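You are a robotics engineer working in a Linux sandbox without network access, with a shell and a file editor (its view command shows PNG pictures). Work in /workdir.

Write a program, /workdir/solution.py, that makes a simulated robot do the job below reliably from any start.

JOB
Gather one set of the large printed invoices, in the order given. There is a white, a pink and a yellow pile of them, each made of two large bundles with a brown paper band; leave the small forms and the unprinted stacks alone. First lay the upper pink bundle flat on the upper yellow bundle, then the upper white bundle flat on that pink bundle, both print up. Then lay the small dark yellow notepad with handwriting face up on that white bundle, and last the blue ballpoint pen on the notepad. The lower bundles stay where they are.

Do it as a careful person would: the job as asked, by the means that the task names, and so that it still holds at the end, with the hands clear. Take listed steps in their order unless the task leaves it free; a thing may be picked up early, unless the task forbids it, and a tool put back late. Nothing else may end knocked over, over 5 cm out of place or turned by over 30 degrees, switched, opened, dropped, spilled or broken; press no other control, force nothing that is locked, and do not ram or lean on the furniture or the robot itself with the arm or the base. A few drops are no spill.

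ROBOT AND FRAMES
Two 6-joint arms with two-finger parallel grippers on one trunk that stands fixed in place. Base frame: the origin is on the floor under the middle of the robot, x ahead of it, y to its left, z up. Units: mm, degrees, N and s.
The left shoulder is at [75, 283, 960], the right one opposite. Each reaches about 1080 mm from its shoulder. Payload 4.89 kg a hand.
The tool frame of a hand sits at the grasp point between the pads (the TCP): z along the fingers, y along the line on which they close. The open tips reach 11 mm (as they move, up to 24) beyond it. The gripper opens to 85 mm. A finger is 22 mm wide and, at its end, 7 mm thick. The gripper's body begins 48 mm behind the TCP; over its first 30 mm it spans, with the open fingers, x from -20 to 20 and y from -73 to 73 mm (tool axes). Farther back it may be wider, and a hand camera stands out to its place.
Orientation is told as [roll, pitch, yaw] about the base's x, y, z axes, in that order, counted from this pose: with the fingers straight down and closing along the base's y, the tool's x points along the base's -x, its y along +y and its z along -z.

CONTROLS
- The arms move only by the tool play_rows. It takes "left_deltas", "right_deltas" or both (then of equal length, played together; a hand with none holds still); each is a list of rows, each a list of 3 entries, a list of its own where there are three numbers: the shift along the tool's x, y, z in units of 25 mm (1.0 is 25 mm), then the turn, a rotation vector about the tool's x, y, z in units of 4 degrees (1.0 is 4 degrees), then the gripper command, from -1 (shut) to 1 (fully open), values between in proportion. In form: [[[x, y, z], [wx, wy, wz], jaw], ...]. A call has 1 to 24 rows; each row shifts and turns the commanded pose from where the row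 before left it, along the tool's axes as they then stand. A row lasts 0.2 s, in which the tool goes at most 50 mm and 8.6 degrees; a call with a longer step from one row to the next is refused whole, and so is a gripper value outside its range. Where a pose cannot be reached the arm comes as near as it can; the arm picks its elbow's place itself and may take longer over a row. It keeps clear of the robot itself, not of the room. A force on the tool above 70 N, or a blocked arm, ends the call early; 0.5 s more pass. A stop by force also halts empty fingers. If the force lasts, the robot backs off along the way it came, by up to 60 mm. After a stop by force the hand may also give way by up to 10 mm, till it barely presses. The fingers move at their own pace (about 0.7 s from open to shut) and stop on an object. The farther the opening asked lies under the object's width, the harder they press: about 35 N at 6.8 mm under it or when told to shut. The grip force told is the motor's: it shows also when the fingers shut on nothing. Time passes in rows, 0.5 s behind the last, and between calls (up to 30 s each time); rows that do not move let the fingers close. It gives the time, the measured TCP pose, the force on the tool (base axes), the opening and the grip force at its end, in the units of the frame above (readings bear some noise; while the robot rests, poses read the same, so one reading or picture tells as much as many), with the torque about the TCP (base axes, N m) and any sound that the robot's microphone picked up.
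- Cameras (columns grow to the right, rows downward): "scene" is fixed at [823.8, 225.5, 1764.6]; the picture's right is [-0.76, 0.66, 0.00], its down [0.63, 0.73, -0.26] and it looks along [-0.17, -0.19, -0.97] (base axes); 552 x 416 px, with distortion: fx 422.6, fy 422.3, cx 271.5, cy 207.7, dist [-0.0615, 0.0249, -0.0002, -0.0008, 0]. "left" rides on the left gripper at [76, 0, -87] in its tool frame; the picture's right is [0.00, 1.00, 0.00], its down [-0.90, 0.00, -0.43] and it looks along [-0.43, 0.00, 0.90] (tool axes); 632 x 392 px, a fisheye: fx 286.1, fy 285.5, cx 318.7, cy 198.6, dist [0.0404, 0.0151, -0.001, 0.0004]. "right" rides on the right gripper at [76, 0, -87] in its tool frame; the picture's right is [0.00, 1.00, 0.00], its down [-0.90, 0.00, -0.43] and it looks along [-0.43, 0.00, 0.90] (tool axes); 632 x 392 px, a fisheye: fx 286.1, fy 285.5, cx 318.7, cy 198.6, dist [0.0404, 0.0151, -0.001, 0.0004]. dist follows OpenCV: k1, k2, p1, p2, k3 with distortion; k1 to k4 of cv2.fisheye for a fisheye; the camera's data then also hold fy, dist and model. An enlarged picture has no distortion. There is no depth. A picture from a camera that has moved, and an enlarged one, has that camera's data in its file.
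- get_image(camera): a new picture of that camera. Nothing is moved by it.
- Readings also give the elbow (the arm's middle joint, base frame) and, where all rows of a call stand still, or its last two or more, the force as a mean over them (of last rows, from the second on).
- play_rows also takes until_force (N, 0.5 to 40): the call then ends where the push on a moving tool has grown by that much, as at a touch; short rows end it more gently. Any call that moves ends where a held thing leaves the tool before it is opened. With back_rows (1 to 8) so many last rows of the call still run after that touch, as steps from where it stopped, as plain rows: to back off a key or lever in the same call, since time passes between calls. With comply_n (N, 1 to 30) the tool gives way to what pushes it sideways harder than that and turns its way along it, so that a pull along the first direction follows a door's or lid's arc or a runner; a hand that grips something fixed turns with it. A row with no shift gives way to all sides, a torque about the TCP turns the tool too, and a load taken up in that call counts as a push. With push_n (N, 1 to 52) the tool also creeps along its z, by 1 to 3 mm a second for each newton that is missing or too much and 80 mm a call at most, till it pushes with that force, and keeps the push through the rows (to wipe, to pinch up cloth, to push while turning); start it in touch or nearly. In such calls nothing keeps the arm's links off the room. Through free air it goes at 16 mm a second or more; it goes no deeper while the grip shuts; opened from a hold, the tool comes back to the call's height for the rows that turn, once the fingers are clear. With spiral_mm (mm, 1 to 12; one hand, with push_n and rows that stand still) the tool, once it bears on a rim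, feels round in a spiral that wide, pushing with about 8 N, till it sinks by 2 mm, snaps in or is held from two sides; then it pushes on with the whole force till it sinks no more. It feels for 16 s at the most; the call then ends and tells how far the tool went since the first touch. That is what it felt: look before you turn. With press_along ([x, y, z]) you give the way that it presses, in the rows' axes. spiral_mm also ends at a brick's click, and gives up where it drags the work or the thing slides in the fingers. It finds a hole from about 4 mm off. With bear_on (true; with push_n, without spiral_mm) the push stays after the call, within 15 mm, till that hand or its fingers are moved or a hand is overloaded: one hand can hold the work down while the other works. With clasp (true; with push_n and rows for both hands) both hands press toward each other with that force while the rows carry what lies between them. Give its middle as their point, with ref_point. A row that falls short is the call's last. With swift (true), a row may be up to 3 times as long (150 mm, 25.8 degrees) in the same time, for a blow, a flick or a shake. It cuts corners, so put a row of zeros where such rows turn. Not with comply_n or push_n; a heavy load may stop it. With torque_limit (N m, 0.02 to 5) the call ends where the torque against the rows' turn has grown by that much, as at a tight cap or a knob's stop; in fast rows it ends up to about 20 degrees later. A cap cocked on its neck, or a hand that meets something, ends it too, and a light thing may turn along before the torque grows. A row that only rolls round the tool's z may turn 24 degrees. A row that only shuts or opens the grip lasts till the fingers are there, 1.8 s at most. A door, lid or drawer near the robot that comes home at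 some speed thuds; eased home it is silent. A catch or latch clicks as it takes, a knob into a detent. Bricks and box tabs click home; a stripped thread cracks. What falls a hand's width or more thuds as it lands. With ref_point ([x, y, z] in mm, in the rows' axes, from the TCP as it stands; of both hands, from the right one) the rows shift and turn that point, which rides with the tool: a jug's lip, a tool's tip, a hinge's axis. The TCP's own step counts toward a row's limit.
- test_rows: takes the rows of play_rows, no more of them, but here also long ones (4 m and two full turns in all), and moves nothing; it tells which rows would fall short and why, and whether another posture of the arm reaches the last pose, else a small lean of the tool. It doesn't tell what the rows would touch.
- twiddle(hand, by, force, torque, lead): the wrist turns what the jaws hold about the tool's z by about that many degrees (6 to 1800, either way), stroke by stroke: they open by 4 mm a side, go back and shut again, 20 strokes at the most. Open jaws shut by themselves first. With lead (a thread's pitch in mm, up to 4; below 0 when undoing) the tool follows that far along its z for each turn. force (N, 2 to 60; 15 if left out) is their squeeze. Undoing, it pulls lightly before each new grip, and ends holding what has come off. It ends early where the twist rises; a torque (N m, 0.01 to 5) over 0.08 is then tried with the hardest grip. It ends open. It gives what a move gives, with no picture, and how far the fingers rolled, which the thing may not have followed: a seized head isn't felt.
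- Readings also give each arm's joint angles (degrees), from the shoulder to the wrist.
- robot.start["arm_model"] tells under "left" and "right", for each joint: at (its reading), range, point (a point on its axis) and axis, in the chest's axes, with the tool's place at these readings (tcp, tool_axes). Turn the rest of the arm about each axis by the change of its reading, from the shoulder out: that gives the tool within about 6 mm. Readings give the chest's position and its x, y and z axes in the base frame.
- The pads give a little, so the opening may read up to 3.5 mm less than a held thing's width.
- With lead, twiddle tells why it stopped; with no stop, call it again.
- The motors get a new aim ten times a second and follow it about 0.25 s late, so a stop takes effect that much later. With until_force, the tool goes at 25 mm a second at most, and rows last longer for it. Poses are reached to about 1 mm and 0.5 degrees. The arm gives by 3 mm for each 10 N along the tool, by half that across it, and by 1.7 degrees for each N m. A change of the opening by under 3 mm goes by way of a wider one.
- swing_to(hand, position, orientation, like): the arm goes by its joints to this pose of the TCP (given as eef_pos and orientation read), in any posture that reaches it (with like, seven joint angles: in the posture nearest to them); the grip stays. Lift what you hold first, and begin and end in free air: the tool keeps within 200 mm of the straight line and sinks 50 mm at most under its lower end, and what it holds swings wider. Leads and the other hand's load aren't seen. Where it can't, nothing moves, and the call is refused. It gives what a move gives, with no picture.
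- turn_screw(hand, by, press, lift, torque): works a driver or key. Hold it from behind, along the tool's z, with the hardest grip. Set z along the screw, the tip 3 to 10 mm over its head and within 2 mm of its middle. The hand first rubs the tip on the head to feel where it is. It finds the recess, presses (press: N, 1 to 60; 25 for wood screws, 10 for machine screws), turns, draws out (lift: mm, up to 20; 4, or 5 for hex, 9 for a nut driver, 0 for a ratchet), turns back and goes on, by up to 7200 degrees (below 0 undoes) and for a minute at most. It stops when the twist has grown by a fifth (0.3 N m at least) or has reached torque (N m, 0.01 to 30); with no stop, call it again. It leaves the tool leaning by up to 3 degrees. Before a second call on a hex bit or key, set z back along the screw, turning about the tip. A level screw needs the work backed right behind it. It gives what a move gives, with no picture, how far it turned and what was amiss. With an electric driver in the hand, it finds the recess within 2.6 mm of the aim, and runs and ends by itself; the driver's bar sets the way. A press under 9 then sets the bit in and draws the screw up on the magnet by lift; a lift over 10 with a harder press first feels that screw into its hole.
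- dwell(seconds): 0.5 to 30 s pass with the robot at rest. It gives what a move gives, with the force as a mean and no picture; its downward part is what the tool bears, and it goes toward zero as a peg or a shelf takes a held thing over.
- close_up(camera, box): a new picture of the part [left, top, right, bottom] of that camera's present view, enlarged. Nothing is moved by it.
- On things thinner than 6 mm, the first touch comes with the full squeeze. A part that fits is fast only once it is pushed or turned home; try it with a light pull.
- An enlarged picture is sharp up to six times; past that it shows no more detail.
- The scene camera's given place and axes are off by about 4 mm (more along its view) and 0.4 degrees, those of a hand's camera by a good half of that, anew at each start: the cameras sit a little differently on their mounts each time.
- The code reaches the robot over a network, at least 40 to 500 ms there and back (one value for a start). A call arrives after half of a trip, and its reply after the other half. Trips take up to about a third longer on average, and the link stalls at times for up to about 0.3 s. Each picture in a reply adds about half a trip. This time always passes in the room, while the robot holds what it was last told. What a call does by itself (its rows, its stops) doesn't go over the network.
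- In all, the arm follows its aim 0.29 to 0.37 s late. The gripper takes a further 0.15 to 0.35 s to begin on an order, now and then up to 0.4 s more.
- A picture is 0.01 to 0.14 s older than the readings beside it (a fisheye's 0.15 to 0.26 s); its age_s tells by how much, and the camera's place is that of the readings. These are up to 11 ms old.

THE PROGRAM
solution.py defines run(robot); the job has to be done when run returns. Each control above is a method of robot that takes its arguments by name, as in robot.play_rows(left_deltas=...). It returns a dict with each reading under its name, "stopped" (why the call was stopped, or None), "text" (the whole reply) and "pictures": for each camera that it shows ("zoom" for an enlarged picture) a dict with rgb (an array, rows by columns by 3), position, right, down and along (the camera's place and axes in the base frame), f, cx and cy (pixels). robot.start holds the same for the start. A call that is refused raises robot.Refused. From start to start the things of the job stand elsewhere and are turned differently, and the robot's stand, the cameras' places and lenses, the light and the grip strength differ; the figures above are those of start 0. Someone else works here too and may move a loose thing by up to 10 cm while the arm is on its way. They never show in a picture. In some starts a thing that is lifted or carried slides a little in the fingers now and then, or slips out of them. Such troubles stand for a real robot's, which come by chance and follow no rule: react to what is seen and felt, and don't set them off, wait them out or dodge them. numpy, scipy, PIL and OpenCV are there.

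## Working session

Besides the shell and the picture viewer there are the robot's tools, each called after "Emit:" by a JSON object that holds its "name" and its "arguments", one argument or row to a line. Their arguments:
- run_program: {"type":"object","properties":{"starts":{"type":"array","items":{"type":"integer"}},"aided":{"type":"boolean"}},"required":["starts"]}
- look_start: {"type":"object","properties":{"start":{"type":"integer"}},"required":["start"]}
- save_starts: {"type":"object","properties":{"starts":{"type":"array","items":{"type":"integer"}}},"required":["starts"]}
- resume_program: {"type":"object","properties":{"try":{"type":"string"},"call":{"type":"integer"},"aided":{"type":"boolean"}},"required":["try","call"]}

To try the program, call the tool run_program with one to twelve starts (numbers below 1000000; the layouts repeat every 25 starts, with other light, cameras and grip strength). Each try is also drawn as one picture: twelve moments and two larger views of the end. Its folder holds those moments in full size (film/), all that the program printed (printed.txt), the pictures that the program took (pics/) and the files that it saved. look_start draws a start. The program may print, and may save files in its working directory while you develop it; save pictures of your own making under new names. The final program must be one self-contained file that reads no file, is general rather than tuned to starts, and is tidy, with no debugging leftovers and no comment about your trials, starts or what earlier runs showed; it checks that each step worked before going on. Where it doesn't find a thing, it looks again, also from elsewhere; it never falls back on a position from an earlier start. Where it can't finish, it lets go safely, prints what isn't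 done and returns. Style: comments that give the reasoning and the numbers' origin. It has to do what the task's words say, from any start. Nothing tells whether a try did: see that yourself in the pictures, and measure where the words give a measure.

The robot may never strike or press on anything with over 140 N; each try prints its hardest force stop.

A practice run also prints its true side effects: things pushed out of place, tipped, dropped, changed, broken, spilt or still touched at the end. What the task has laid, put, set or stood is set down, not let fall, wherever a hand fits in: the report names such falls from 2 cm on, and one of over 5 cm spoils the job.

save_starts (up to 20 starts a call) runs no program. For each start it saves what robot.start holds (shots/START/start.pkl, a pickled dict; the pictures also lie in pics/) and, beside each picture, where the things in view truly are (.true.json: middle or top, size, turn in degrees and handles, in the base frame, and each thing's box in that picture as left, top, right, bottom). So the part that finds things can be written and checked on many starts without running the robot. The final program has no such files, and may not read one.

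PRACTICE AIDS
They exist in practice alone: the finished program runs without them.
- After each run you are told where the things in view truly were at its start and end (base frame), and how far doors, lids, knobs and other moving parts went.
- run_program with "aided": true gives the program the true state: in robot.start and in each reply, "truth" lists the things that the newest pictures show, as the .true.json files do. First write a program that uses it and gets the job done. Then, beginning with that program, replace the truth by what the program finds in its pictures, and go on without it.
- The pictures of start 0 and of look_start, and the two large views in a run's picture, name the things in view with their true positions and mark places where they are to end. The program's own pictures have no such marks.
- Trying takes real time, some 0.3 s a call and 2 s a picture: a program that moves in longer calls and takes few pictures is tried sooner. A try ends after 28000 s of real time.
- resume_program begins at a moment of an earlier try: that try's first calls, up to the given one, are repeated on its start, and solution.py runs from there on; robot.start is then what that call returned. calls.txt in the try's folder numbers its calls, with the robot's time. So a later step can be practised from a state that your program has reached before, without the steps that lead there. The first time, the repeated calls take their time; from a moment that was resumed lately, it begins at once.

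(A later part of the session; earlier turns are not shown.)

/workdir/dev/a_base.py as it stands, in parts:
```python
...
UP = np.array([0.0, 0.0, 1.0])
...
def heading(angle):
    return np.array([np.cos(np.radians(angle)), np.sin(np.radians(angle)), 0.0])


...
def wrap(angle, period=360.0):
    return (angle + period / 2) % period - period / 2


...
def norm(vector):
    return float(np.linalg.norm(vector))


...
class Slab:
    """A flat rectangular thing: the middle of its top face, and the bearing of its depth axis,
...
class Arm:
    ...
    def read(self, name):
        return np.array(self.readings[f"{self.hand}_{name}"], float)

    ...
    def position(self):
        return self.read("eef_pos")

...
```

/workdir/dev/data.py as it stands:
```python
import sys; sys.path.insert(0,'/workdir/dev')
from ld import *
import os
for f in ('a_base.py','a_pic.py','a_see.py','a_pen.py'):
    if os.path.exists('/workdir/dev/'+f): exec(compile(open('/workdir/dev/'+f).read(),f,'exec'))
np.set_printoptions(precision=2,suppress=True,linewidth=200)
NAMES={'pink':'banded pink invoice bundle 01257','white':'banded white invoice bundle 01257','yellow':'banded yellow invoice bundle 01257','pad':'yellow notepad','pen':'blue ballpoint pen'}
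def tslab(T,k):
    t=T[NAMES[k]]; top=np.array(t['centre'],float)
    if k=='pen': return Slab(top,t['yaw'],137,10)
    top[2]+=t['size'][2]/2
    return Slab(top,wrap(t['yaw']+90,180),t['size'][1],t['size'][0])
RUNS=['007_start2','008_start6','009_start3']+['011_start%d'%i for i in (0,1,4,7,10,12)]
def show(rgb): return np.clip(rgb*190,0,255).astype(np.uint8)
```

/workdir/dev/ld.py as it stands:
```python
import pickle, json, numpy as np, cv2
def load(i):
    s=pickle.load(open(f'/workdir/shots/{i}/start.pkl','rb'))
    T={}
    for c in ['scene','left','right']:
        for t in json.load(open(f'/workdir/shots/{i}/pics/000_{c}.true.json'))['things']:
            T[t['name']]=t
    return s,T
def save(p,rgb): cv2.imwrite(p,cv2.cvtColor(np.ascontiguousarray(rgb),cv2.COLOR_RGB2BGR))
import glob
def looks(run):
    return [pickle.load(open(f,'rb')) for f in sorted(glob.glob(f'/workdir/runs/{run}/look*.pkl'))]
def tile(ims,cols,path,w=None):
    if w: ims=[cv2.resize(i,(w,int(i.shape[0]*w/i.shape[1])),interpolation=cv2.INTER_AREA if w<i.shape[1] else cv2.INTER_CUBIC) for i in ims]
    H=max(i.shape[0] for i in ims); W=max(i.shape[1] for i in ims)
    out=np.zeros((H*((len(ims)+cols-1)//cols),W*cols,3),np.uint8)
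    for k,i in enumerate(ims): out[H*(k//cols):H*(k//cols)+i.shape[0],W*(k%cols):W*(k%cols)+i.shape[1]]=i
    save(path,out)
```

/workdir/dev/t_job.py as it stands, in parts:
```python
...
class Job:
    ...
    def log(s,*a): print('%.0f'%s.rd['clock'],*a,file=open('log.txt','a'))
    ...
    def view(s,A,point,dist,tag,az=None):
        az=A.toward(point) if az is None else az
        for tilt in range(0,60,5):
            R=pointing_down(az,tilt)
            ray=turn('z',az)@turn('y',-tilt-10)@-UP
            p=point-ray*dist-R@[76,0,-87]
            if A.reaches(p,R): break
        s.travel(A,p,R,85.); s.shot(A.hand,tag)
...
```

View /workdir/dev/v.png

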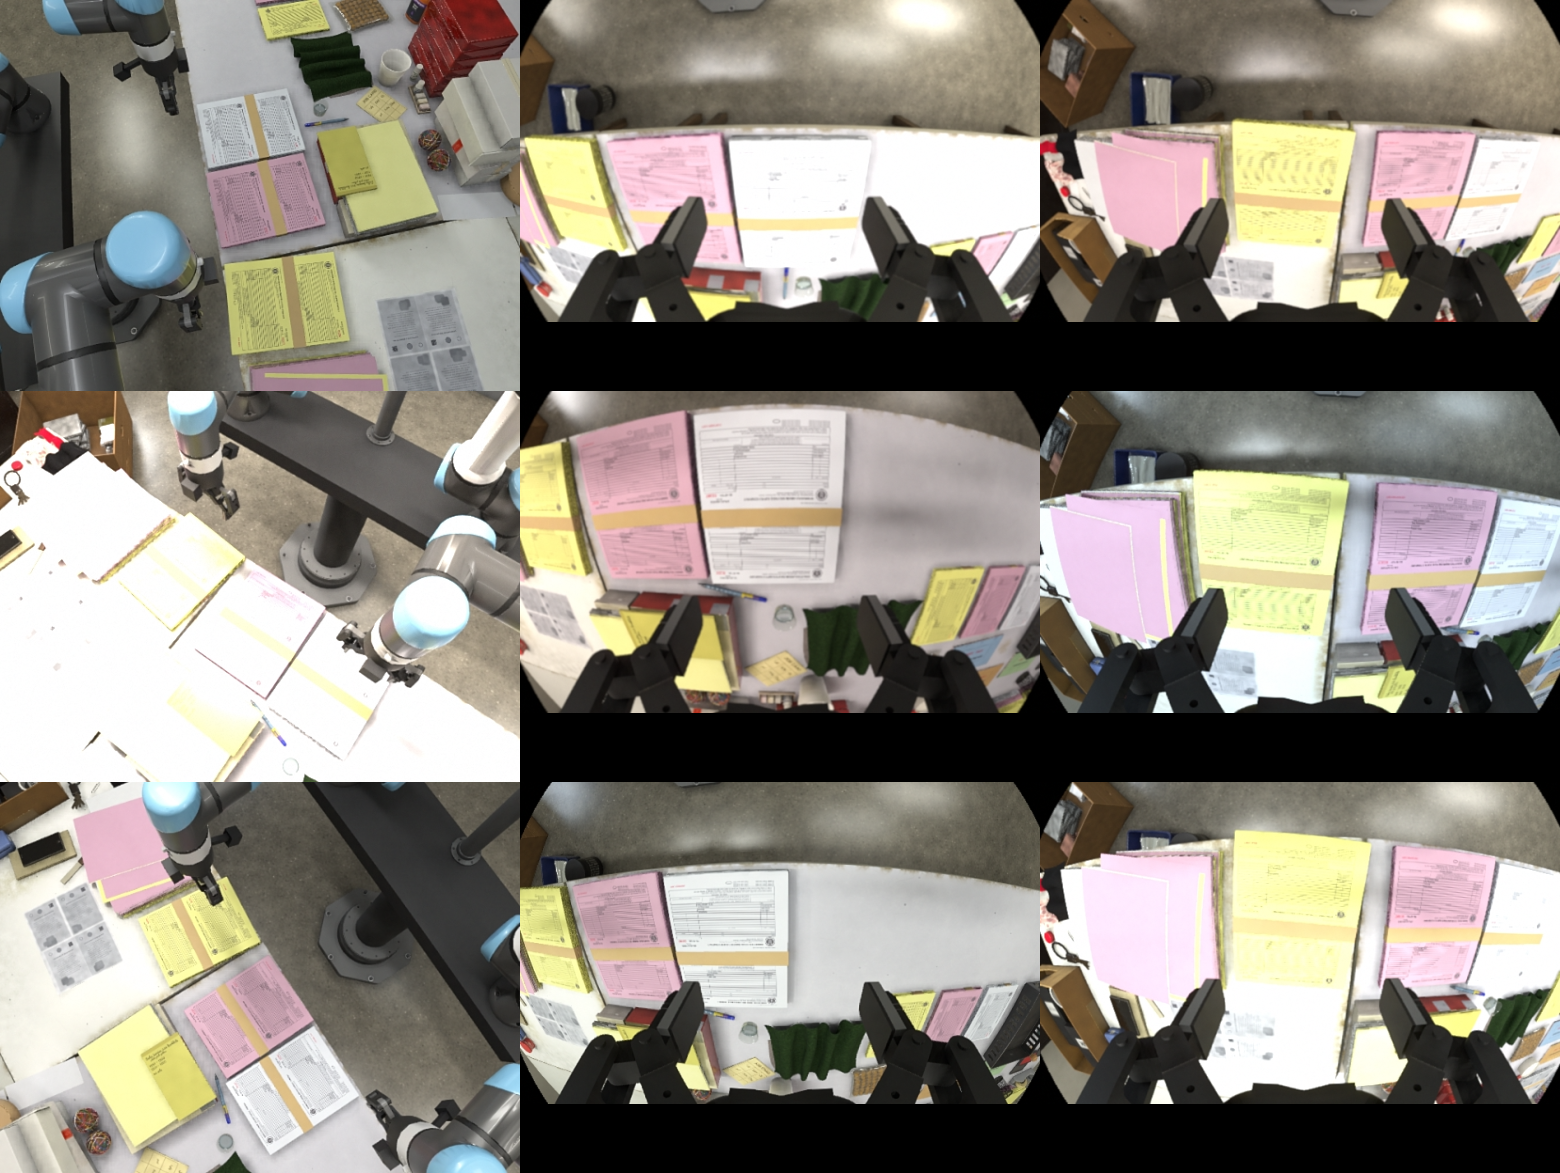

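```bash
cd /workdir/dev && python - <<'E'
from ld import *
s,T=load(5)
for n,t in T.items(): print(n,t['centre'],t['size'],t['yaw'])
E
cat > a_pic.py <<'E'


# ---------------------------------------------------------------- pictures

class Picture:
    """A camera's picture, white-balanced, with the means to sample it at points in space."""

    def __init__(self, data, on_hand):
        self.data, self.on_hand = data, on_hand
        self.position = np.array(data["position"], float)
        self.frame = np.array([data["right"], data["down"], data["along"]], float)
        # The table and the white paper are the commonest bright and nearly grey colour of any
        # view, so that colour is made white. What is brighter still is cut off at the level where
        # the first channel clips, which keeps overexposed paper white too.
        rgb = np.asarray(data["rgb"], np.float32) / 255
        red, blue, light = tints(rgb[::2, ::2].reshape(-1, 3))
        counts, edges, _ = np.histogram2d(red, blue, 31, [[-0.155, 0.155]] * 2, weights=np.exp(3 * light))
        peak = np.unravel_index(ndimage.gaussian_filter(counts, 2.0).argmax(), counts.shape)
        gains = np.exp([-edges[peak[0]] - 0.005, 0.0, -edges[peak[1]] - 0.005]).astype(np.float32)
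        self.rgb = np.minimum(rgb * gains, gains.min()) / np.float32(np.percentile(np.exp(light), 85))

    def project(self, points):
        """Columns and rows of points, and whether the camera has them in view."""
        x, y, z = np.moveaxis((points - self.position) @ self.frame.T, -1, 0)
        x, y = x / np.maximum(z, 1.0), y / np.maximum(z, 1.0)
        radius = np.hypot(x, y) + 1e-9
        k, model = self.data.get("dist"), self.data.get("model")
        u, v = x, y
        if model == "fisheye":
            angle = np.arctan(radius)
            scale = angle * np.polyval([k[3], k[2], k[1], k[0], 1], angle ** 2) / radius
            u, v = x * scale, y * scale
        elif k is not None:
            scale = np.polyval([k[4], k[1], k[0], 1], radius ** 2)
            u = x * scale + 2 * k[2] * x * y + k[3] * (radius ** 2 + 2 * x * x)
            v = y * scale + 2 * k[3] * x * y + k[2] * (radius ** 2 + 2 * y * y)
        column = self.data["f"] * u + self.data["cx"]
        row = self.data.get("fy", self.data["f"]) * v + self.data["cy"]
        rows, columns = self.rgb.shape[:2]
        seen = (z > 1) & (radius < 1.6) & (column > 1) & (column < columns - 2) & (row > 1) & (row < rows - 2)
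        if self.on_hand:
            # The open fingers fill the view from 7 degrees below its axis on, but for the gap
            # between them (from the camera's place on the hand and the fingers' size).
            seen &= (y < 0.12) | ((np.abs(x) < 0.29) & (y < 0.6))
        return column, row, seen

    def sample(self, points):
        """Colours at a two-dimensional array of points, and which of them are in view."""
        column, row, seen = self.project(points)
        return cv2.remap(self.rgb, column.astype(np.float32), row.astype(np.float32), cv2.INTER_LINEAR,
                         borderMode=cv2.BORDER_REPLICATE), seen

    def at_height(self, point, z):
        """Where the line of sight through a point meets the height z."""
        return self.position + (point - self.position) * (self.position[2] - z) / (self.position[2] - point[2])


def plane(centre, yaw, half_depth, half_width, step):
    """A level grid of points round a centre; its first index runs along the yaw."""
    along, across = (step * np.arange(-round(half / step), round(half / step) + 1) for half in (half_depth, half_width))
    return centre + along[:, None, None] * heading(yaw) + across[None, :, None] * heading(yaw + 90)


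def tints(rgb):
    """Red against green, blue against green and brightness, as logarithms: the first two do not
    change with shade or exposure."""
    logs = np.log(rgb + 0.02)
    return logs[..., 0] - logs[..., 1], logs[..., 2] - logs[..., 1], logs[..., 1]
E
cat > v1.py <<'E'
exec(open('data.py').read())
def stats(p,T):
    o={}
    def med(pts):
        v,s=p.sample(pts); return np.median(np.array(tints(v[s])),1) if s.sum()>20 else np.full(3,np.nan)
    for k in ('pink','white','yellow'):
        b=tslab(T,k); o[k]=med(plane(b.top+b.axis*85,b.yaw,40,95,3)); o['band'+k]=med(plane(b.top+b.axis*19,b.yaw,7,90,3))
    b=tslab(T,'pad'); o['pad']=med(plane(b.top,b.yaw,45,80,3)); o['blank']=med(plane(b.top+b.axis*100-b.side*50-UP*6,b.yaw,30,80,3))
    return o
for cam in ('scene','left','right'):
    R=[]
    for i in range(40):
        s,T=load(i); R.append(stats(Picture(s['pictures'][cam],cam!='scene'),T))
    print(cam)
    for k in R[0]:
        a=np.array([o[k] for o in R]); print('  ',k,*np.nanpercentile(a,[5,50,95],axis=0).T)
E
python v1.py 2>&1 | grep -v Warn
```

```text
banded pink invoice bundle 01257 [696.0, 13.0, 777.0] [219.0, 279.0, 11.0] -89.0
banded yellow invoice bundle 01257 [688.0, -263.0, 777.0] [219.0, 279.0, 11.0] -96.0
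banded white invoice bundle 01257 [702.0, 241.0, 778.0] [219.0, 279.0, 12.0] -90.0
yellow notepad [925.0, 51.0, 842.0] [190.0, 108.0, 6.0] -90.0
blue ballpoint pen [943.0, 213.0, 766.0] [137.0, 10.0, 12.0] -3.0
banded yellow invoice bundle 01401 [689.0, -262.0, 766.0] [219.0, 279.0, 12.0] -96.0
banded white invoice bundle 01401 [700.0, 240.0, 766.0] [219.0, 279.0, 12.0] -90.0
banded pink invoice bundle 01401 [698.0, 14.0, 766.0] [219.0, 279.0, 12.0] -89.0
  return fnb._ureduce(a,
scene
   pink [0.2  0.21 0.22] [0.06 0.07 0.14] [-0.33 -0.28 -0.25]
   bandpink [0.14 0.15 0.16] [-0.38 -0.35 -0.25] [-0.37 -0.23 -0.17]
   white [-0.02 -0.01 -0.  ] [-0.    0.    0.07] [-0.08 -0.03 -0.  ]
   bandwhite [0.09 0.14 0.15] [-0.38 -0.35 -0.2 ] [-0.28 -0.23 -0.18]
   yellow [-0.    0.01  0.01] [-0.49 -0.45 -0.37] [0.   0.04 0.08]
   bandyellow [0.11 0.14 0.15] [-0.39 -0.36 -0.29] [-0.29 -0.2  -0.14]
   pad [0.01 0.02 0.03] [-0.66 -0.59 -0.42] [-0.13 -0.1  -0.05]
   blank [-0.01  0.    0.01] [-0.42 -0.39 -0.32] [0.03 0.07 0.11]
left
   pink [0.18 0.21 0.22] [0.06 0.07 0.08] [-0.3  -0.23 -0.15]
   bandpink [0.12 0.15 0.15] [-0.39 -0.36 -0.32] [-0.32 -0.16 -0.08]
   white [-0.02 -0.01 -0.01] [-0.01 -0.    0.01] [-0.02  0.03  0.08]
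   bandwhite [0.11 0.15 0.15] [-0.39 -0.36 -0.32] [-0.22 -0.15 -0.09]
   yellow [0.   0.01 0.01] [-0.53 -0.48 -0.41] [0.02 0.11 0.15]
   bandyellow [0.13 0.14 0.15] [-0.38 -0.36 -0.34] [-0.21 -0.12 -0.05]
   pad [0.02 0.03 0.03] [-0.67 -0.65 -0.59] [-0.07 -0.01  0.02]
   blank [nan nan nan] [nan nan nan] [nan nan nan]
right
   pink [0.1  0.21 0.23] [0.05 0.08 0.14] [-0.34 -0.27 -0.11]
   bandpink [-0.03  0.14  0.15] [-0.39 -0.33 -0.27] [-0.35 -0.17 -0.04]
   white [-0.02 -0.01 -0.01] [0.   0.06 0.07] [-0.08 -0.04 -0.  ]
   bandwhite [0.12 0.14 0.15] [-0.36 -0.31 -0.29] [-0.28 -0.21 -0.1 ]
   yellow [-0.04  0.    0.01] [-0.5  -0.43 -0.21] [-0.01  0.05  0.1 ]
   bandyellow [-0.05  0.14  0.15] [-0.37 -0.33 -0.27] [-0.27 -0.15 -0.01]
   pad [0.03 0.03 0.03] [-0.6  -0.58 -0.55] [-0.05 -0.03 -0.02]
   blank [-0.01 -0.    0.  ] [-0.38 -0.35 -0.32] [0.1  0.11 0.12]
```

```bash
cd /workdir/dev && cat > a_see.py <<'E'


# ---------------------------------------------------------------- finding flat things

@dataclass(frozen=True)
class Kind:
    """What a flat thing is like. Tints are (red, blue) against green, with the table as white."""
    name: str
    tint: tuple
    depth: float
    width: float
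    thickness: float = 0.0
    banded: bool = False


# Letter-size paper is 216 x 279; band and ragged edges make a bundle 3 mm wider. The band is
# 30 mm wide and its middle lies 19 mm off the bundle's.
PINK = Kind("pink bundle", (0.21, 0.08), 279, 219, 11.5, True)
WHITE = Kind("white bundle", (-0.01, 0.02), 279, 219, 11.5, True)
YELLOW = Kind("yellow bundle", (0.01, -0.45), 279, 219, 11.5, True)
NOTEPAD = Kind("notepad", (0.03, -0.56), 108, 190, 6.0)
BLANK_STACK = Kind("blank stack", (0.0, -0.36), 216, 279)
BAND_TINT, BAND_WIDTH, BAND_OFFSET = (0.15, -0.35), 30.0, 19.0


def likeness(colours, tint):
    """1 for bright paper of that tint, falling to 0 well before the next kind of paper. Glare
    moves the blue tint much more than the red one."""
    red, blue, light = colours
    return np.exp(-((red - tint[0]) / 0.08) ** 4 - ((blue - tint[1]) / 0.22) ** 4) * np.clip(3 * light + 3.0, 0, 1)


def box_mean(image, step, depth, width, along=0.0, across=0.0):
    """At each grid point, the mean over a box whose middle lies that far off it."""
    size = (max(1, round(width / step)), max(1, round(depth / step)))
    shift = np.float32([[1, 0, -across / step - 0.5 * (1 - size[0] % 2)], [0, 1, -along / step - 0.5 * (1 - size[1] % 2)]])
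    return cv2.warpAffine(cv2.blur(image.astype(np.float32), size), shift, image.shape[1::-1])


def match_bundle(colours, seen, kind, step):
    """How well a brown band with paper of the kind's tint on both sides fits at each point."""
    band, paper = likeness(colours, BAND_TINT) * seen, likeness(colours, kind.tint) * seen
    parts = [box_mean(band, step, BAND_WIDTH - 10, kind.width / 2, 0, side * kind.width / 4) for side in (-1, 1)]
    parts += [box_mean(paper, step, 70, kind.width / 2, end * 58, side * kind.width / 4)
              for end in (-1, 1) for side in (-1, 1)]
    return np.prod(parts, axis=0) ** (1 / 3)


def match_plain(colours, seen, kind, step):
    """How well a yellow rectangle that is yellower than all round it fits at each point."""
    red, blue, light = colours
    yellow = likeness((red, np.clip(blue, -0.6, -0.4), light), (0.02, -0.5)) * np.clip(-blue, 0, 0.7) * seen
    parts = []
    for way in (-1, 1):
        ends = [box_mean(yellow, step, 12, kind.width - 24, way * (kind.depth / 2 + off)) for off in (-10, 10)]
        sides = [box_mean(yellow, step, kind.depth - 24, 12, 0, way * (kind.width / 2 + off)) for off in (-10, 10)]
        parts += [np.clip((inner - outer) / 0.15, 0.01, 1) for inner, outer in (ends, sides)]
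    return np.prod(parts, axis=0) ** (1 / 3) * box_mean(likeness(colours, kind.tint) * seen, step, kind.depth, kind.width)


def candidates(picture, kind, centre, radius, step=4.0):
    """Rough poses of things of the kind within the radius of a point at about their height."""
    found = []
    for yaw in range(-90, 90, 6):
        points = plane(centre, yaw, radius + 130, radius + 130, step)
        rgb, seen = picture.sample(points)
        score = (match_bundle if kind.banded else match_plain)(tints(rgb), seen, kind, step)
        score *= np.linalg.norm(points - centre, axis=-1) < radius
        peaks = (score == cv2.dilate(score, np.ones((15, 15)))) & (score > 0.3)
        found += [(value, Slab(point, yaw, kind.depth, kind.width)) for value, point in zip(score[peaks], points[peaks])]
    kept = []
    for value, slab in sorted(found, key=lambda pair: -pair[0]):
        if all(norm(slab.top - other.top) > 60 for _, other in kept):
            kept.append((value, slab))
    return kept


def edge_profiles(picture, slab, step):
    """How much of an edge there is across the slab at each place along its depth axis, and the
    same along its width. Each 12 mm of edge counts by its change of colour, but at most 1, so a
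    faint edge along a whole side outweighs a strong one along a part of it."""
    rgb, seen = picture.sample(plane(slab.top, slab.yaw, slab.depth / 2 + 48, slab.width / 2 + 48, step))
    red, blue, light = tints(rgb)
    colour = np.dstack([3 * red, 2 * blue, 0.7 * light])
    profiles = []
    for image, valid in ((colour, seen), (colour.transpose(1, 0, 2), seen.T)):
        inner = slice(round(58 / step), -round(58 / step))
        smooth = cv2.blur(np.ascontiguousarray(image[:, inner]), (round(12 / step), 1))
        change = np.linalg.norm(ndimage.gaussian_filter1d(smooth, 1.5 / step, axis=0, order=1), axis=-1) * 4 / step
        profiles.append((change / (change + 0.25) * valid[:, inner]).mean(axis=1))
    return profiles


def fit_edges(picture, kind, guess, height_doubt, step=1.5):
    """Shift, turn and scale the outline onto the picture's edges. The scale gives the height.
    Returns the mean strength of the edges found, and the slab."""
    ends, sides = np.array([-0.5, 0.5]) * kind.depth, np.array([-0.5, 0.5]) * kind.width
    layouts = [ends]
    if kind.banded:
        band = BAND_OFFSET + np.array([-0.5, 0.5]) * BAND_WIDTH
        layouts = [np.r_[ends, band], np.r_[ends, -band]]
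    heights = guess.top[2] + np.linspace(-height_doubt, height_doubt, 1 + 2 * int(height_doubt))
    scales = (picture.position[2] - guess.top[2]) / (picture.position[2] - heights)
    shifts = np.arange(-30, 30.1, 0.5)

    def comb(profile, lines):
        places = (shifts[:, None] + scales[:, None, None] * lines) / step + (len(profile) - 1) / 2
        return np.interp(places, np.arange(len(profile)), profile).sum(axis=-1)

    def fit_at(yaw):
        slab = replace(guess, yaw=yaw)
        along, across = edge_profiles(picture, slab, step)
        along, across = np.max([comb(along, lines) for lines in layouts], axis=0), comb(across, sides)
        totals = along.max(axis=1) + across.max(axis=1)
        best = totals.argmax()
        top = slab.top + slab.axis * shifts[along[best].argmax()] + slab.side * shifts[across[best].argmax()]
        return totals[best] / (len(layouts[0]) + 2), replace(slab, top=picture.at_height(top, heights[best]))

    best = max((fit_at(guess.yaw + off) for off in np.arange(-6, 6.1, 1.0)), key=lambda pair: pair[0])
    return max((fit_at(best[1].yaw + off) for off in np.arange(-0.6, 0.7, 0.3)), key=lambda pair: pair[0])
E
cat > v2.py <<'E'
exec(open('data.py').read())
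import time
K={'pink':PINK,'white':WHITE,'yellow':YELLOW,'pad':NOTEPAD}
def err(b,t): d=b.top-t.top; return np.array([d@t.axis,d@t.side,d[2],wrap(b.yaw-t.yaw,180)])
rng=np.random.default_rng(0)
E_={}
for r in RUNS:
    for tag,pic,T in looks(r)[1:]:
        k=[k for k in K if tag.startswith(k)]
        if not k or NAMES[k[0]] not in T: continue
        k=k[0]; t=tslab(T,k); p=Picture(pic,True); t0=time.time()
        c=candidates(p,K[k],t.top+[rng.uniform(-30,30),rng.uniform(-30,30),rng.uniform(-12,12)],130); t1=time.time()
        if not c: print(r,tag,'NONE'); continue
        s,b=fit_edges(p,K[k],c[0][1],20); e=err(b,t); s2,b2=fit_edges(p,K[k],replace(b,top=p.at_height(b.top,t.top[2])),0); e2=err(b2,t)
        E_.setdefault(tag,[]).append(np.r_[c[0][0],s,e,e2[[0,1,3]]])
        if abs(e[:2]).max()>4 or abs(e[2])>7 or abs(e[3])>1.2 or len(c)>1: print(r,tag,np.round([x[0] for x in c],2),round(s,2),e,e2)
print(t1-t0,time.time()-t1)
for tag,a in E_.items(): a=np.array(a); print('%-10s'%tag,a[:,:2].min(0),'mean',a[:,2:].mean(0).round(1),'sd',a[:,2:].std(0).round(1))
E
time python v2.py
```

```text
007_start2 pinkset [0.99 0.44] 0.64 [-3.33  0.94  5.07 -0.3 ] [-2.49  1.01  0.   -0.3 ]
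007_start2 pinkhome [0.96 0.52] 0.61 [-3.92  0.03  4.51 -0.3 ] [-2.48  0.09  0.   -0.3 ]
007_start2 white [1.   0.35] 0.52 [-2.95 -3.81  1.    0.3 ] [-2.67 -3.61  0.    0.3 ]
007_start2 whitejut [1.   0.42] 0.49 [-3.32 -2.29  0.68  0.  ] [-3.25 -2.14  0.    0.  ]
008_start6 pinkset [0.98 0.42 0.31 0.3 ] 0.63 [-2.91 -2.8   2.24 -0.7 ] [-2.45 -3.15  0.   -0.7 ]
008_start6 pinkhome [0.94 0.52] 0.6 [-2.51 -3.84  1.45  0.  ] [-1.99 -4.07  0.    0.  ]
008_start6 white [0.98 0.35] 0.49 [-1.16 -4.77  0.42  0.3 ] [-1.1  -4.77  0.    0.3 ]
008_start6 whitejut [1.  0.4] 0.46 [ 0.47 -5.21 -4.28  0.  ] [-0.54 -5.16  0.    0.3 ]
008_start6 whiteset [0.99] 0.61 [-2.28 -4.26 -0.6   0.  ] [-1.91 -4.16  0.    0.  ]
008_start6 whitehome [0.98] 0.51 [-3.54 -4.58  2.96 -0.7 ] [-2.48 -5.08  0.   -0.7 ]
008_start6 pad [0.97 0.34] 0.68 [-2.35 -3.04  0.89  0.  ] [-2.04 -2.62  0.    0.  ]
008_start6 padjut [1.   0.31] 0.68 [-2.8  -2.85  1.41  0.  ] [-2.38 -3.48  0.    0.  ]
009_start3 pinkset [0.96 0.42 0.31] 0.67 [-1.83 -1.41  2.13  0.  ] [-1.18 -1.84  0.    0.  ]
009_start3 pinkhome [0.98 0.52] 0.65 [-2.38 -2.06  2.76  0.3 ] [-1.12 -2.62  0.    0.3 ]
009_start3 white [0.98 0.35] 0.59 [ 1.41 -3.42 -1.75  0.4 ] [ 1.61 -3.41  0.    0.7 ]
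009_start3 whitejut [0.99 0.34] 0.51 [ 3.05 -2.36 -6.    0.3 ] [ 1.43 -2.32  0.    0.3 ]
009_start3 pad [0.96 0.44] 0.7 [-0.92 -0.87  0.86  0.  ] [-0.53 -1.46  0.    0.  ]
009_start3 padjut [0.96 0.43] 0.69 [-1.5  -1.36  1.07 -0.3 ] [-1.08 -1.98  0.   -0.3 ]
009_start3 padset [0.54] 0.49 [-0.07 -3.02 -1.5   5.4 ] [-0.35 -1.81  0.    0.4 ]
009_start3 padhome [0.98 0.45] 0.75 [-2.93 -2.07  0.35  0.3 ] [-2.76 -1.61  0.    0.3 ]
011_start0 pinkset [0.98 0.43] 0.64 [-2.47 -0.03  2.39  0.  ] [-2.08  0.03  0.    0.  ]
011_start0 pinkhome [0.94 0.59] 0.61 [-2.84  0.6   2.34  0.  ] [-2.11  0.68  0.    0.  ]
011_start0 white [0.99 0.35] 0.5 [-1.6  -2.08 -1.26  0.3 ] [-2.06 -2.42  0.    0.3 ]
011_start0 whitejut [1.   0.41] 0.45 [-1.15 -2.4  -1.62  0.7 ] [-1.45 -2.85  0.    0.7 ]
011_start0 whiteset [0.98 0.35] 0.6 [-2.56 -1.12  0.3   0.4 ] [-2.01 -1.11  0.    0.7 ]
011_start0 pad [0.65 0.37 0.34] 0.49 [-12.88  -0.55  -0.81   5.4 ] [-20.89  -1.18   0.    -0.6 ]
011_start0 padjut [0.97 0.48] 0.67 [-4.39 -1.09  0.8  -0.3 ] [-3.91 -0.4   0.   -0.3 ]
011_start0 padset [0.61] 0.34 [-3.3  -0.06  8.99 11.4 ] [-0.55  0.68  0.    4.8 ]
011_start0 padhome [0.97 0.46] 0.73 [-4.1  -0.13 -0.7   0.  ] [-4.48  0.35  0.    0.  ]
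011_start1 pinkset [1.   0.45] 0.63 [-0.79  0.62  1.49  0.  ] [-0.53  0.66  0.    0.  ]
011_start1 pinkhome [0.99 0.59] 0.6 [-1.99  0.95  1.03  0.  ] [-1.66  0.99  0.    0.3 ]
011_start1 white [0.98 0.34] 0.48 [-0.82 -0.54 -1.08  0.3 ] [-1.22 -0.86  0.    0.3 ]
011_start1 whitejut [1.   0.35] 0.45 [-0.39  0.57 -2.11  0.3 ] [-0.78 -0.02  0.    0.  ]
011_start1 whiteset [0.98 0.36] 0.6 [-1.52  0.62 -1.14  0.  ] [-1.7   0.59  0.    0.  ]
011_start1 pad [0.84 0.4 ] 0.61 [-17.42   1.4   -1.69  -1.  ] [-18.41   0.47   0.    -1.3 ]
011_start1 padjut [0.9  0.42] 0.65 [-1.93  0.93 -0.38  0.3 ] [-2.16  0.33  0.    0.3 ]
011_start1 padhome [0.97 0.42] 0.73 [-1.31  1.03 -3.74  0.  ] [-3.28  1.38  0.    0.  ]
011_start4 pinkset [0.98 0.43] 0.66 [ 1.82 -0.45  1.39  0.  ] [ 2.07 -0.43  0.    0.  ]
011_start4 pinkhome [0.98 0.57] 0.63 [-0.29 -0.61  3.01 -0.3 ] [ 0.7  -0.58  0.   -0.3 ]
011_start4 white [0.99 0.36] 0.54 [ 1.36 -1.16 -0.53  0.6 ] [ 1.2  -1.26  0.    0.3 ]
011_start4 whitejut [0.99 0.43] 0.52 [ 1.93 -1.89 -1.38  0.  ] [ 1.74 -2.16  0.    0.  ]
011_start4 pad [0.99 0.39] 0.7 [-2.24 -0.05  3.67  0.  ] [-0.2   0.11  0.    0.  ]
011_start4 padjut [0.99 0.37] 0.7 [-1.86 -0.55  3.68  0.3 ] [ 0.01 -0.41  0.    0.  ]
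011_start4 padhome [0.91 0.47] 0.75 [-0.08 -0.08 -1.14  0.  ] [-0.72 -0.58  0.    0.  ]
011_start7 yellow [0.99] 0.59 [-2.1  -4.83  1.51  0.3 ] [-1.85 -4.83  0.    0.3 ]
011_start7 pink [0.98] 0.61 [-0.37 -5.43  2.48  0.3 ] [ 0.04 -5.33  0.    0.3 ]
011_start7 pinkjut [0.94] 0.5 [-0.35 -5.57 -2.1  -0.7 ] [-0.34 -5.66  0.   -0.7 ]
011_start7 pinkset [0.98 0.44] 0.64 [-2.3  -4.8   1.06  0.  ] [-1.62 -4.8   0.    0.  ]
011_start7 pinkhome [0.94 0.53] 0.61 [-1.83 -5.26 -0.15  0.  ] [-1.88 -5.26  0.    0.  ]
011_start7 white [0.99 0.41] 0.5 [ 1.31 -6.37 -1.07  0.  ] [ 0.89 -6.63  0.    0.  ]
011_start7 whitejut [0.98 0.35] 0.46 [ 1.3  -5.87 -1.94 -0.7 ] [ 0.88 -6.33  0.   -0.7 ]
011_start7 whiteset [0.98 0.37] 0.6 [-1.15 -5.07 -0.05  0.3 ] [-1.16 -5.07  0.    0.3 ]
011_start7 whitehome [1.] 0.51 [-1.65 -6.04 -1.27  0.4 ] [-2.04 -6.05  0.    0.4 ]
011_start7 pad [0.59] 0.63 [-1.35 -5.38 -0.27 -0.3 ] [-1.53 -4.94  0.   -0.3 ]
011_start7 padjut [0.82 0.35] 0.63 [-1.49 -5.14  0.22  0.3 ] [-1.35 -5.59  0.    0.3 ]
011_start7 padset [0.56] 0.34 [-3.44 -6.87  6.47 11.4 ] [ 0.35 -5.63  0.    4.8 ]
011_start7 padhome [0.98 0.48] 0.72 [-1.56 -5.73 -3.43 -1.  ] [-3.38 -5.17  0.   -1.3 ]
011_start10 pinkset [0.9  0.44] 0.63 [2.01 1.16 1.18 0.  ] [2.87 0.94 0.   0.  ]
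011_start10 pinkhome [0.78 0.45] 0.59 [ 1.38  1.5   0.41 -0.3 ] [ 1.57  1.43  0.   -0.3 ]
011_start10 white [0.99 0.4 ] 0.52 [ 2.81  0.34 -2.01  0.7 ] [2.45 0.33 0.   0.7 ]
011_start10 whitejut [0.99 0.35] 0.46 [ 4.18  0.69 -5.99  0.6 ] [3.1  0.67 0.   0.3 ]
011_start10 whiteset [0.96 0.41] 0.58 [ 3.51  0.87 -0.67  0.7 ] [3.31 1.   0.   0.4 ]
011_start10 pad [0.93 0.33] 0.67 [ 1.37  2.16 -0.49  0.3 ] [1.09 2.71 0.   0.3 ]
011_start10 padjut [0.95 0.32] 0.66 [ 2.66  1.97 -0.92  0.3 ] [2.17 1.57 0.   0.3 ]
011_start10 padhome [0.93 0.37] 0.72 [ 2.31  0.52 -3.58  0.3 ] [0.16 1.54 0.   0.3 ]
011_start12 pinkset [0.95 0.44] 0.67 [-3.16 -1.39  0.77  0.3 ] [-2.54 -1.39  0.    0.3 ]
011_start12 pinkhome [0.98 0.57] 0.63 [-3.52 -0.05 -1.03  0.3 ] [-3.85 -0.06  0.    0.3 ]
011_start12 white [0.98 0.35] 0.54 [-1.21 -2.78 -1.18  0.7 ] [-1.55 -3.02  0.    0.7 ]
011_start12 whitejut [0.97 0.34] 0.5 [-1.34 -4.28 -2.07  0.  ] [-1.6  -4.68  0.    0.  ]
011_start12 whiteset [0.99 0.36] 0.62 [-2.37 -0.97 -2.6   0.3 ] [-2.83 -0.99  0.    0.  ]
011_start12 pad [0.95 0.35] 0.68 [-3.6  -1.42  0.72  0.3 ] [-3.21 -1.8   0.    0.3 ]
011_start12 padjut [0.96 0.35] 0.69 [-4.06 -2.73  1.55  0.3 ] [-3.31 -1.96  0.    0.3 ]
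011_start12 padset [0.58] 0.35 [-3.33 -6.49 -2.94 10.4 ] [-2.6  -0.85  0.    3.8 ]
011_start12 padhome [0.98 0.49] 0.75 [-4.43 -0.7  -0.79  0.7 ] [-4.84 -1.21  0.    0.7 ]
0.2202756404876709 0.1753678321838379
yellow     [0.79 0.53] mean [-1.5 -0.8  2.4  0.3 -0.9 -0.9  0.3] sd [1.8 2.  1.3 0.5 1.8 2.  0.4]
pink       [0.91 0.59] mean [-0.7 -1.2  1.9  0.4 -0.4 -1.2  0.4] sd [2.1 2.1 1.2 0.3 1.9 2.1 0.3]
pinkjut    [0.92 0.5 ] mean [-0.3 -1.3 -1.9  0.  -0.5 -1.3  0. ] sd [2.  2.  1.3 0.4 1.6 2.  0.4]
pinkset    [0.9  0.63] mean [-1.4 -0.9  2.  -0.1 -0.9 -1.  -0.1] sd [1.9 1.8 1.2 0.3 1.9 1.9 0.3]
pinkhome   [0.78 0.59] mean [-2.  -1.   1.6 -0.  -1.4 -1.   0. ] sd [1.5 2.2 1.6 0.2 1.5 2.2 0.2]
white      [0.98 0.48] mean [-0.1 -2.7 -0.8  0.4 -0.3 -2.8  0.4] sd [1.8 2.  0.9 0.2 1.7 2.  0.2]
whitejut   [0.97 0.45] mean [ 0.5 -2.6 -2.7  0.1 -0.1 -2.8  0.1] sd [2.2 2.2 2.1 0.4 1.9 2.2 0.4]
whiteset   [0.96 0.58] mean [-0.8 -1.7 -0.5  0.2 -0.7 -1.7  0.2] sd [1.9 2.  0.9 0.3 1.9 2.  0.3]
whitehome  [0.94 0.5 ] mean [-1.4 -1.9  0.4  0.1 -1.1 -2.   0.1] sd [1.7 2.3 1.7 0.4 1.7 2.4 0.4]
pad        [0.59 0.49] mean [-4.9 -1.   0.4  0.6 -5.7 -1.1 -0.2] sd [6.2 2.2 1.5 1.9 8.2 2.1 0.5]
padjut     [0.82 0.63] mean [-1.9 -1.4  0.9  0.1 -1.5 -1.5  0.1] sd [2.  2.1 1.3 0.3 1.8 2.1 0.2]
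padset     [0.54 0.34] mean [-1.5 -2.2  1.4  5.6 -0.6 -0.8  2.1] sd [2.  3.1 4.2 5.  1.5 2.3 2.1]
padhome    [0.91 0.72] mean [-1.7 -1.  -1.9  0.  -2.8 -0.8  0. ] sd [2.2 2.1 1.6 0.5 1.7 2.1 0.6]a_see.py:46: RuntimeWarning: invalid value encountered in power
  return np.prod(parts, axis=0) ** (1 / 3)

real	0m57.360s
user	0m57.228s
sys	0m0.144s
```

```bash
cd /workdir/dev && cat > v1.py <<'E'
exec(open('data.py').read())
ims=[]
for r,tg in [('011_start0','pad'),('011_start1','pad'),('011_start7','pad'),('011_start0','padset'),('011_start7','padset'),('011_start12','padset')]:
    tag,pic,T=[l for l in looks(r) if l[0]==tg][0]; t=tslab(T,'pad'); p=Picture(pic,True)
    rgb,seen=p.sample(plane(t.top,t.yaw,130,170,1.)); im=show(rgb); cv2.rectangle(im,(170-95,130-54),(170+95,130+54),(255,0,0),1) if 0 else None
    for x in (-95,95):
        for y in (-54,54): cv2.drawMarker(im,(170+x,130+y),(255,0,0),cv2.MARKER_CROSS,8)
    red,blue,light=tints(rgb)
    ims+=[im,np.repeat(np.clip(-blue*350,0,255).astype(np.uint8)[...,None],3,2)]
tile(ims,4,'v.png',w=440)
E
python v1.py
```

```text
(no output)
```

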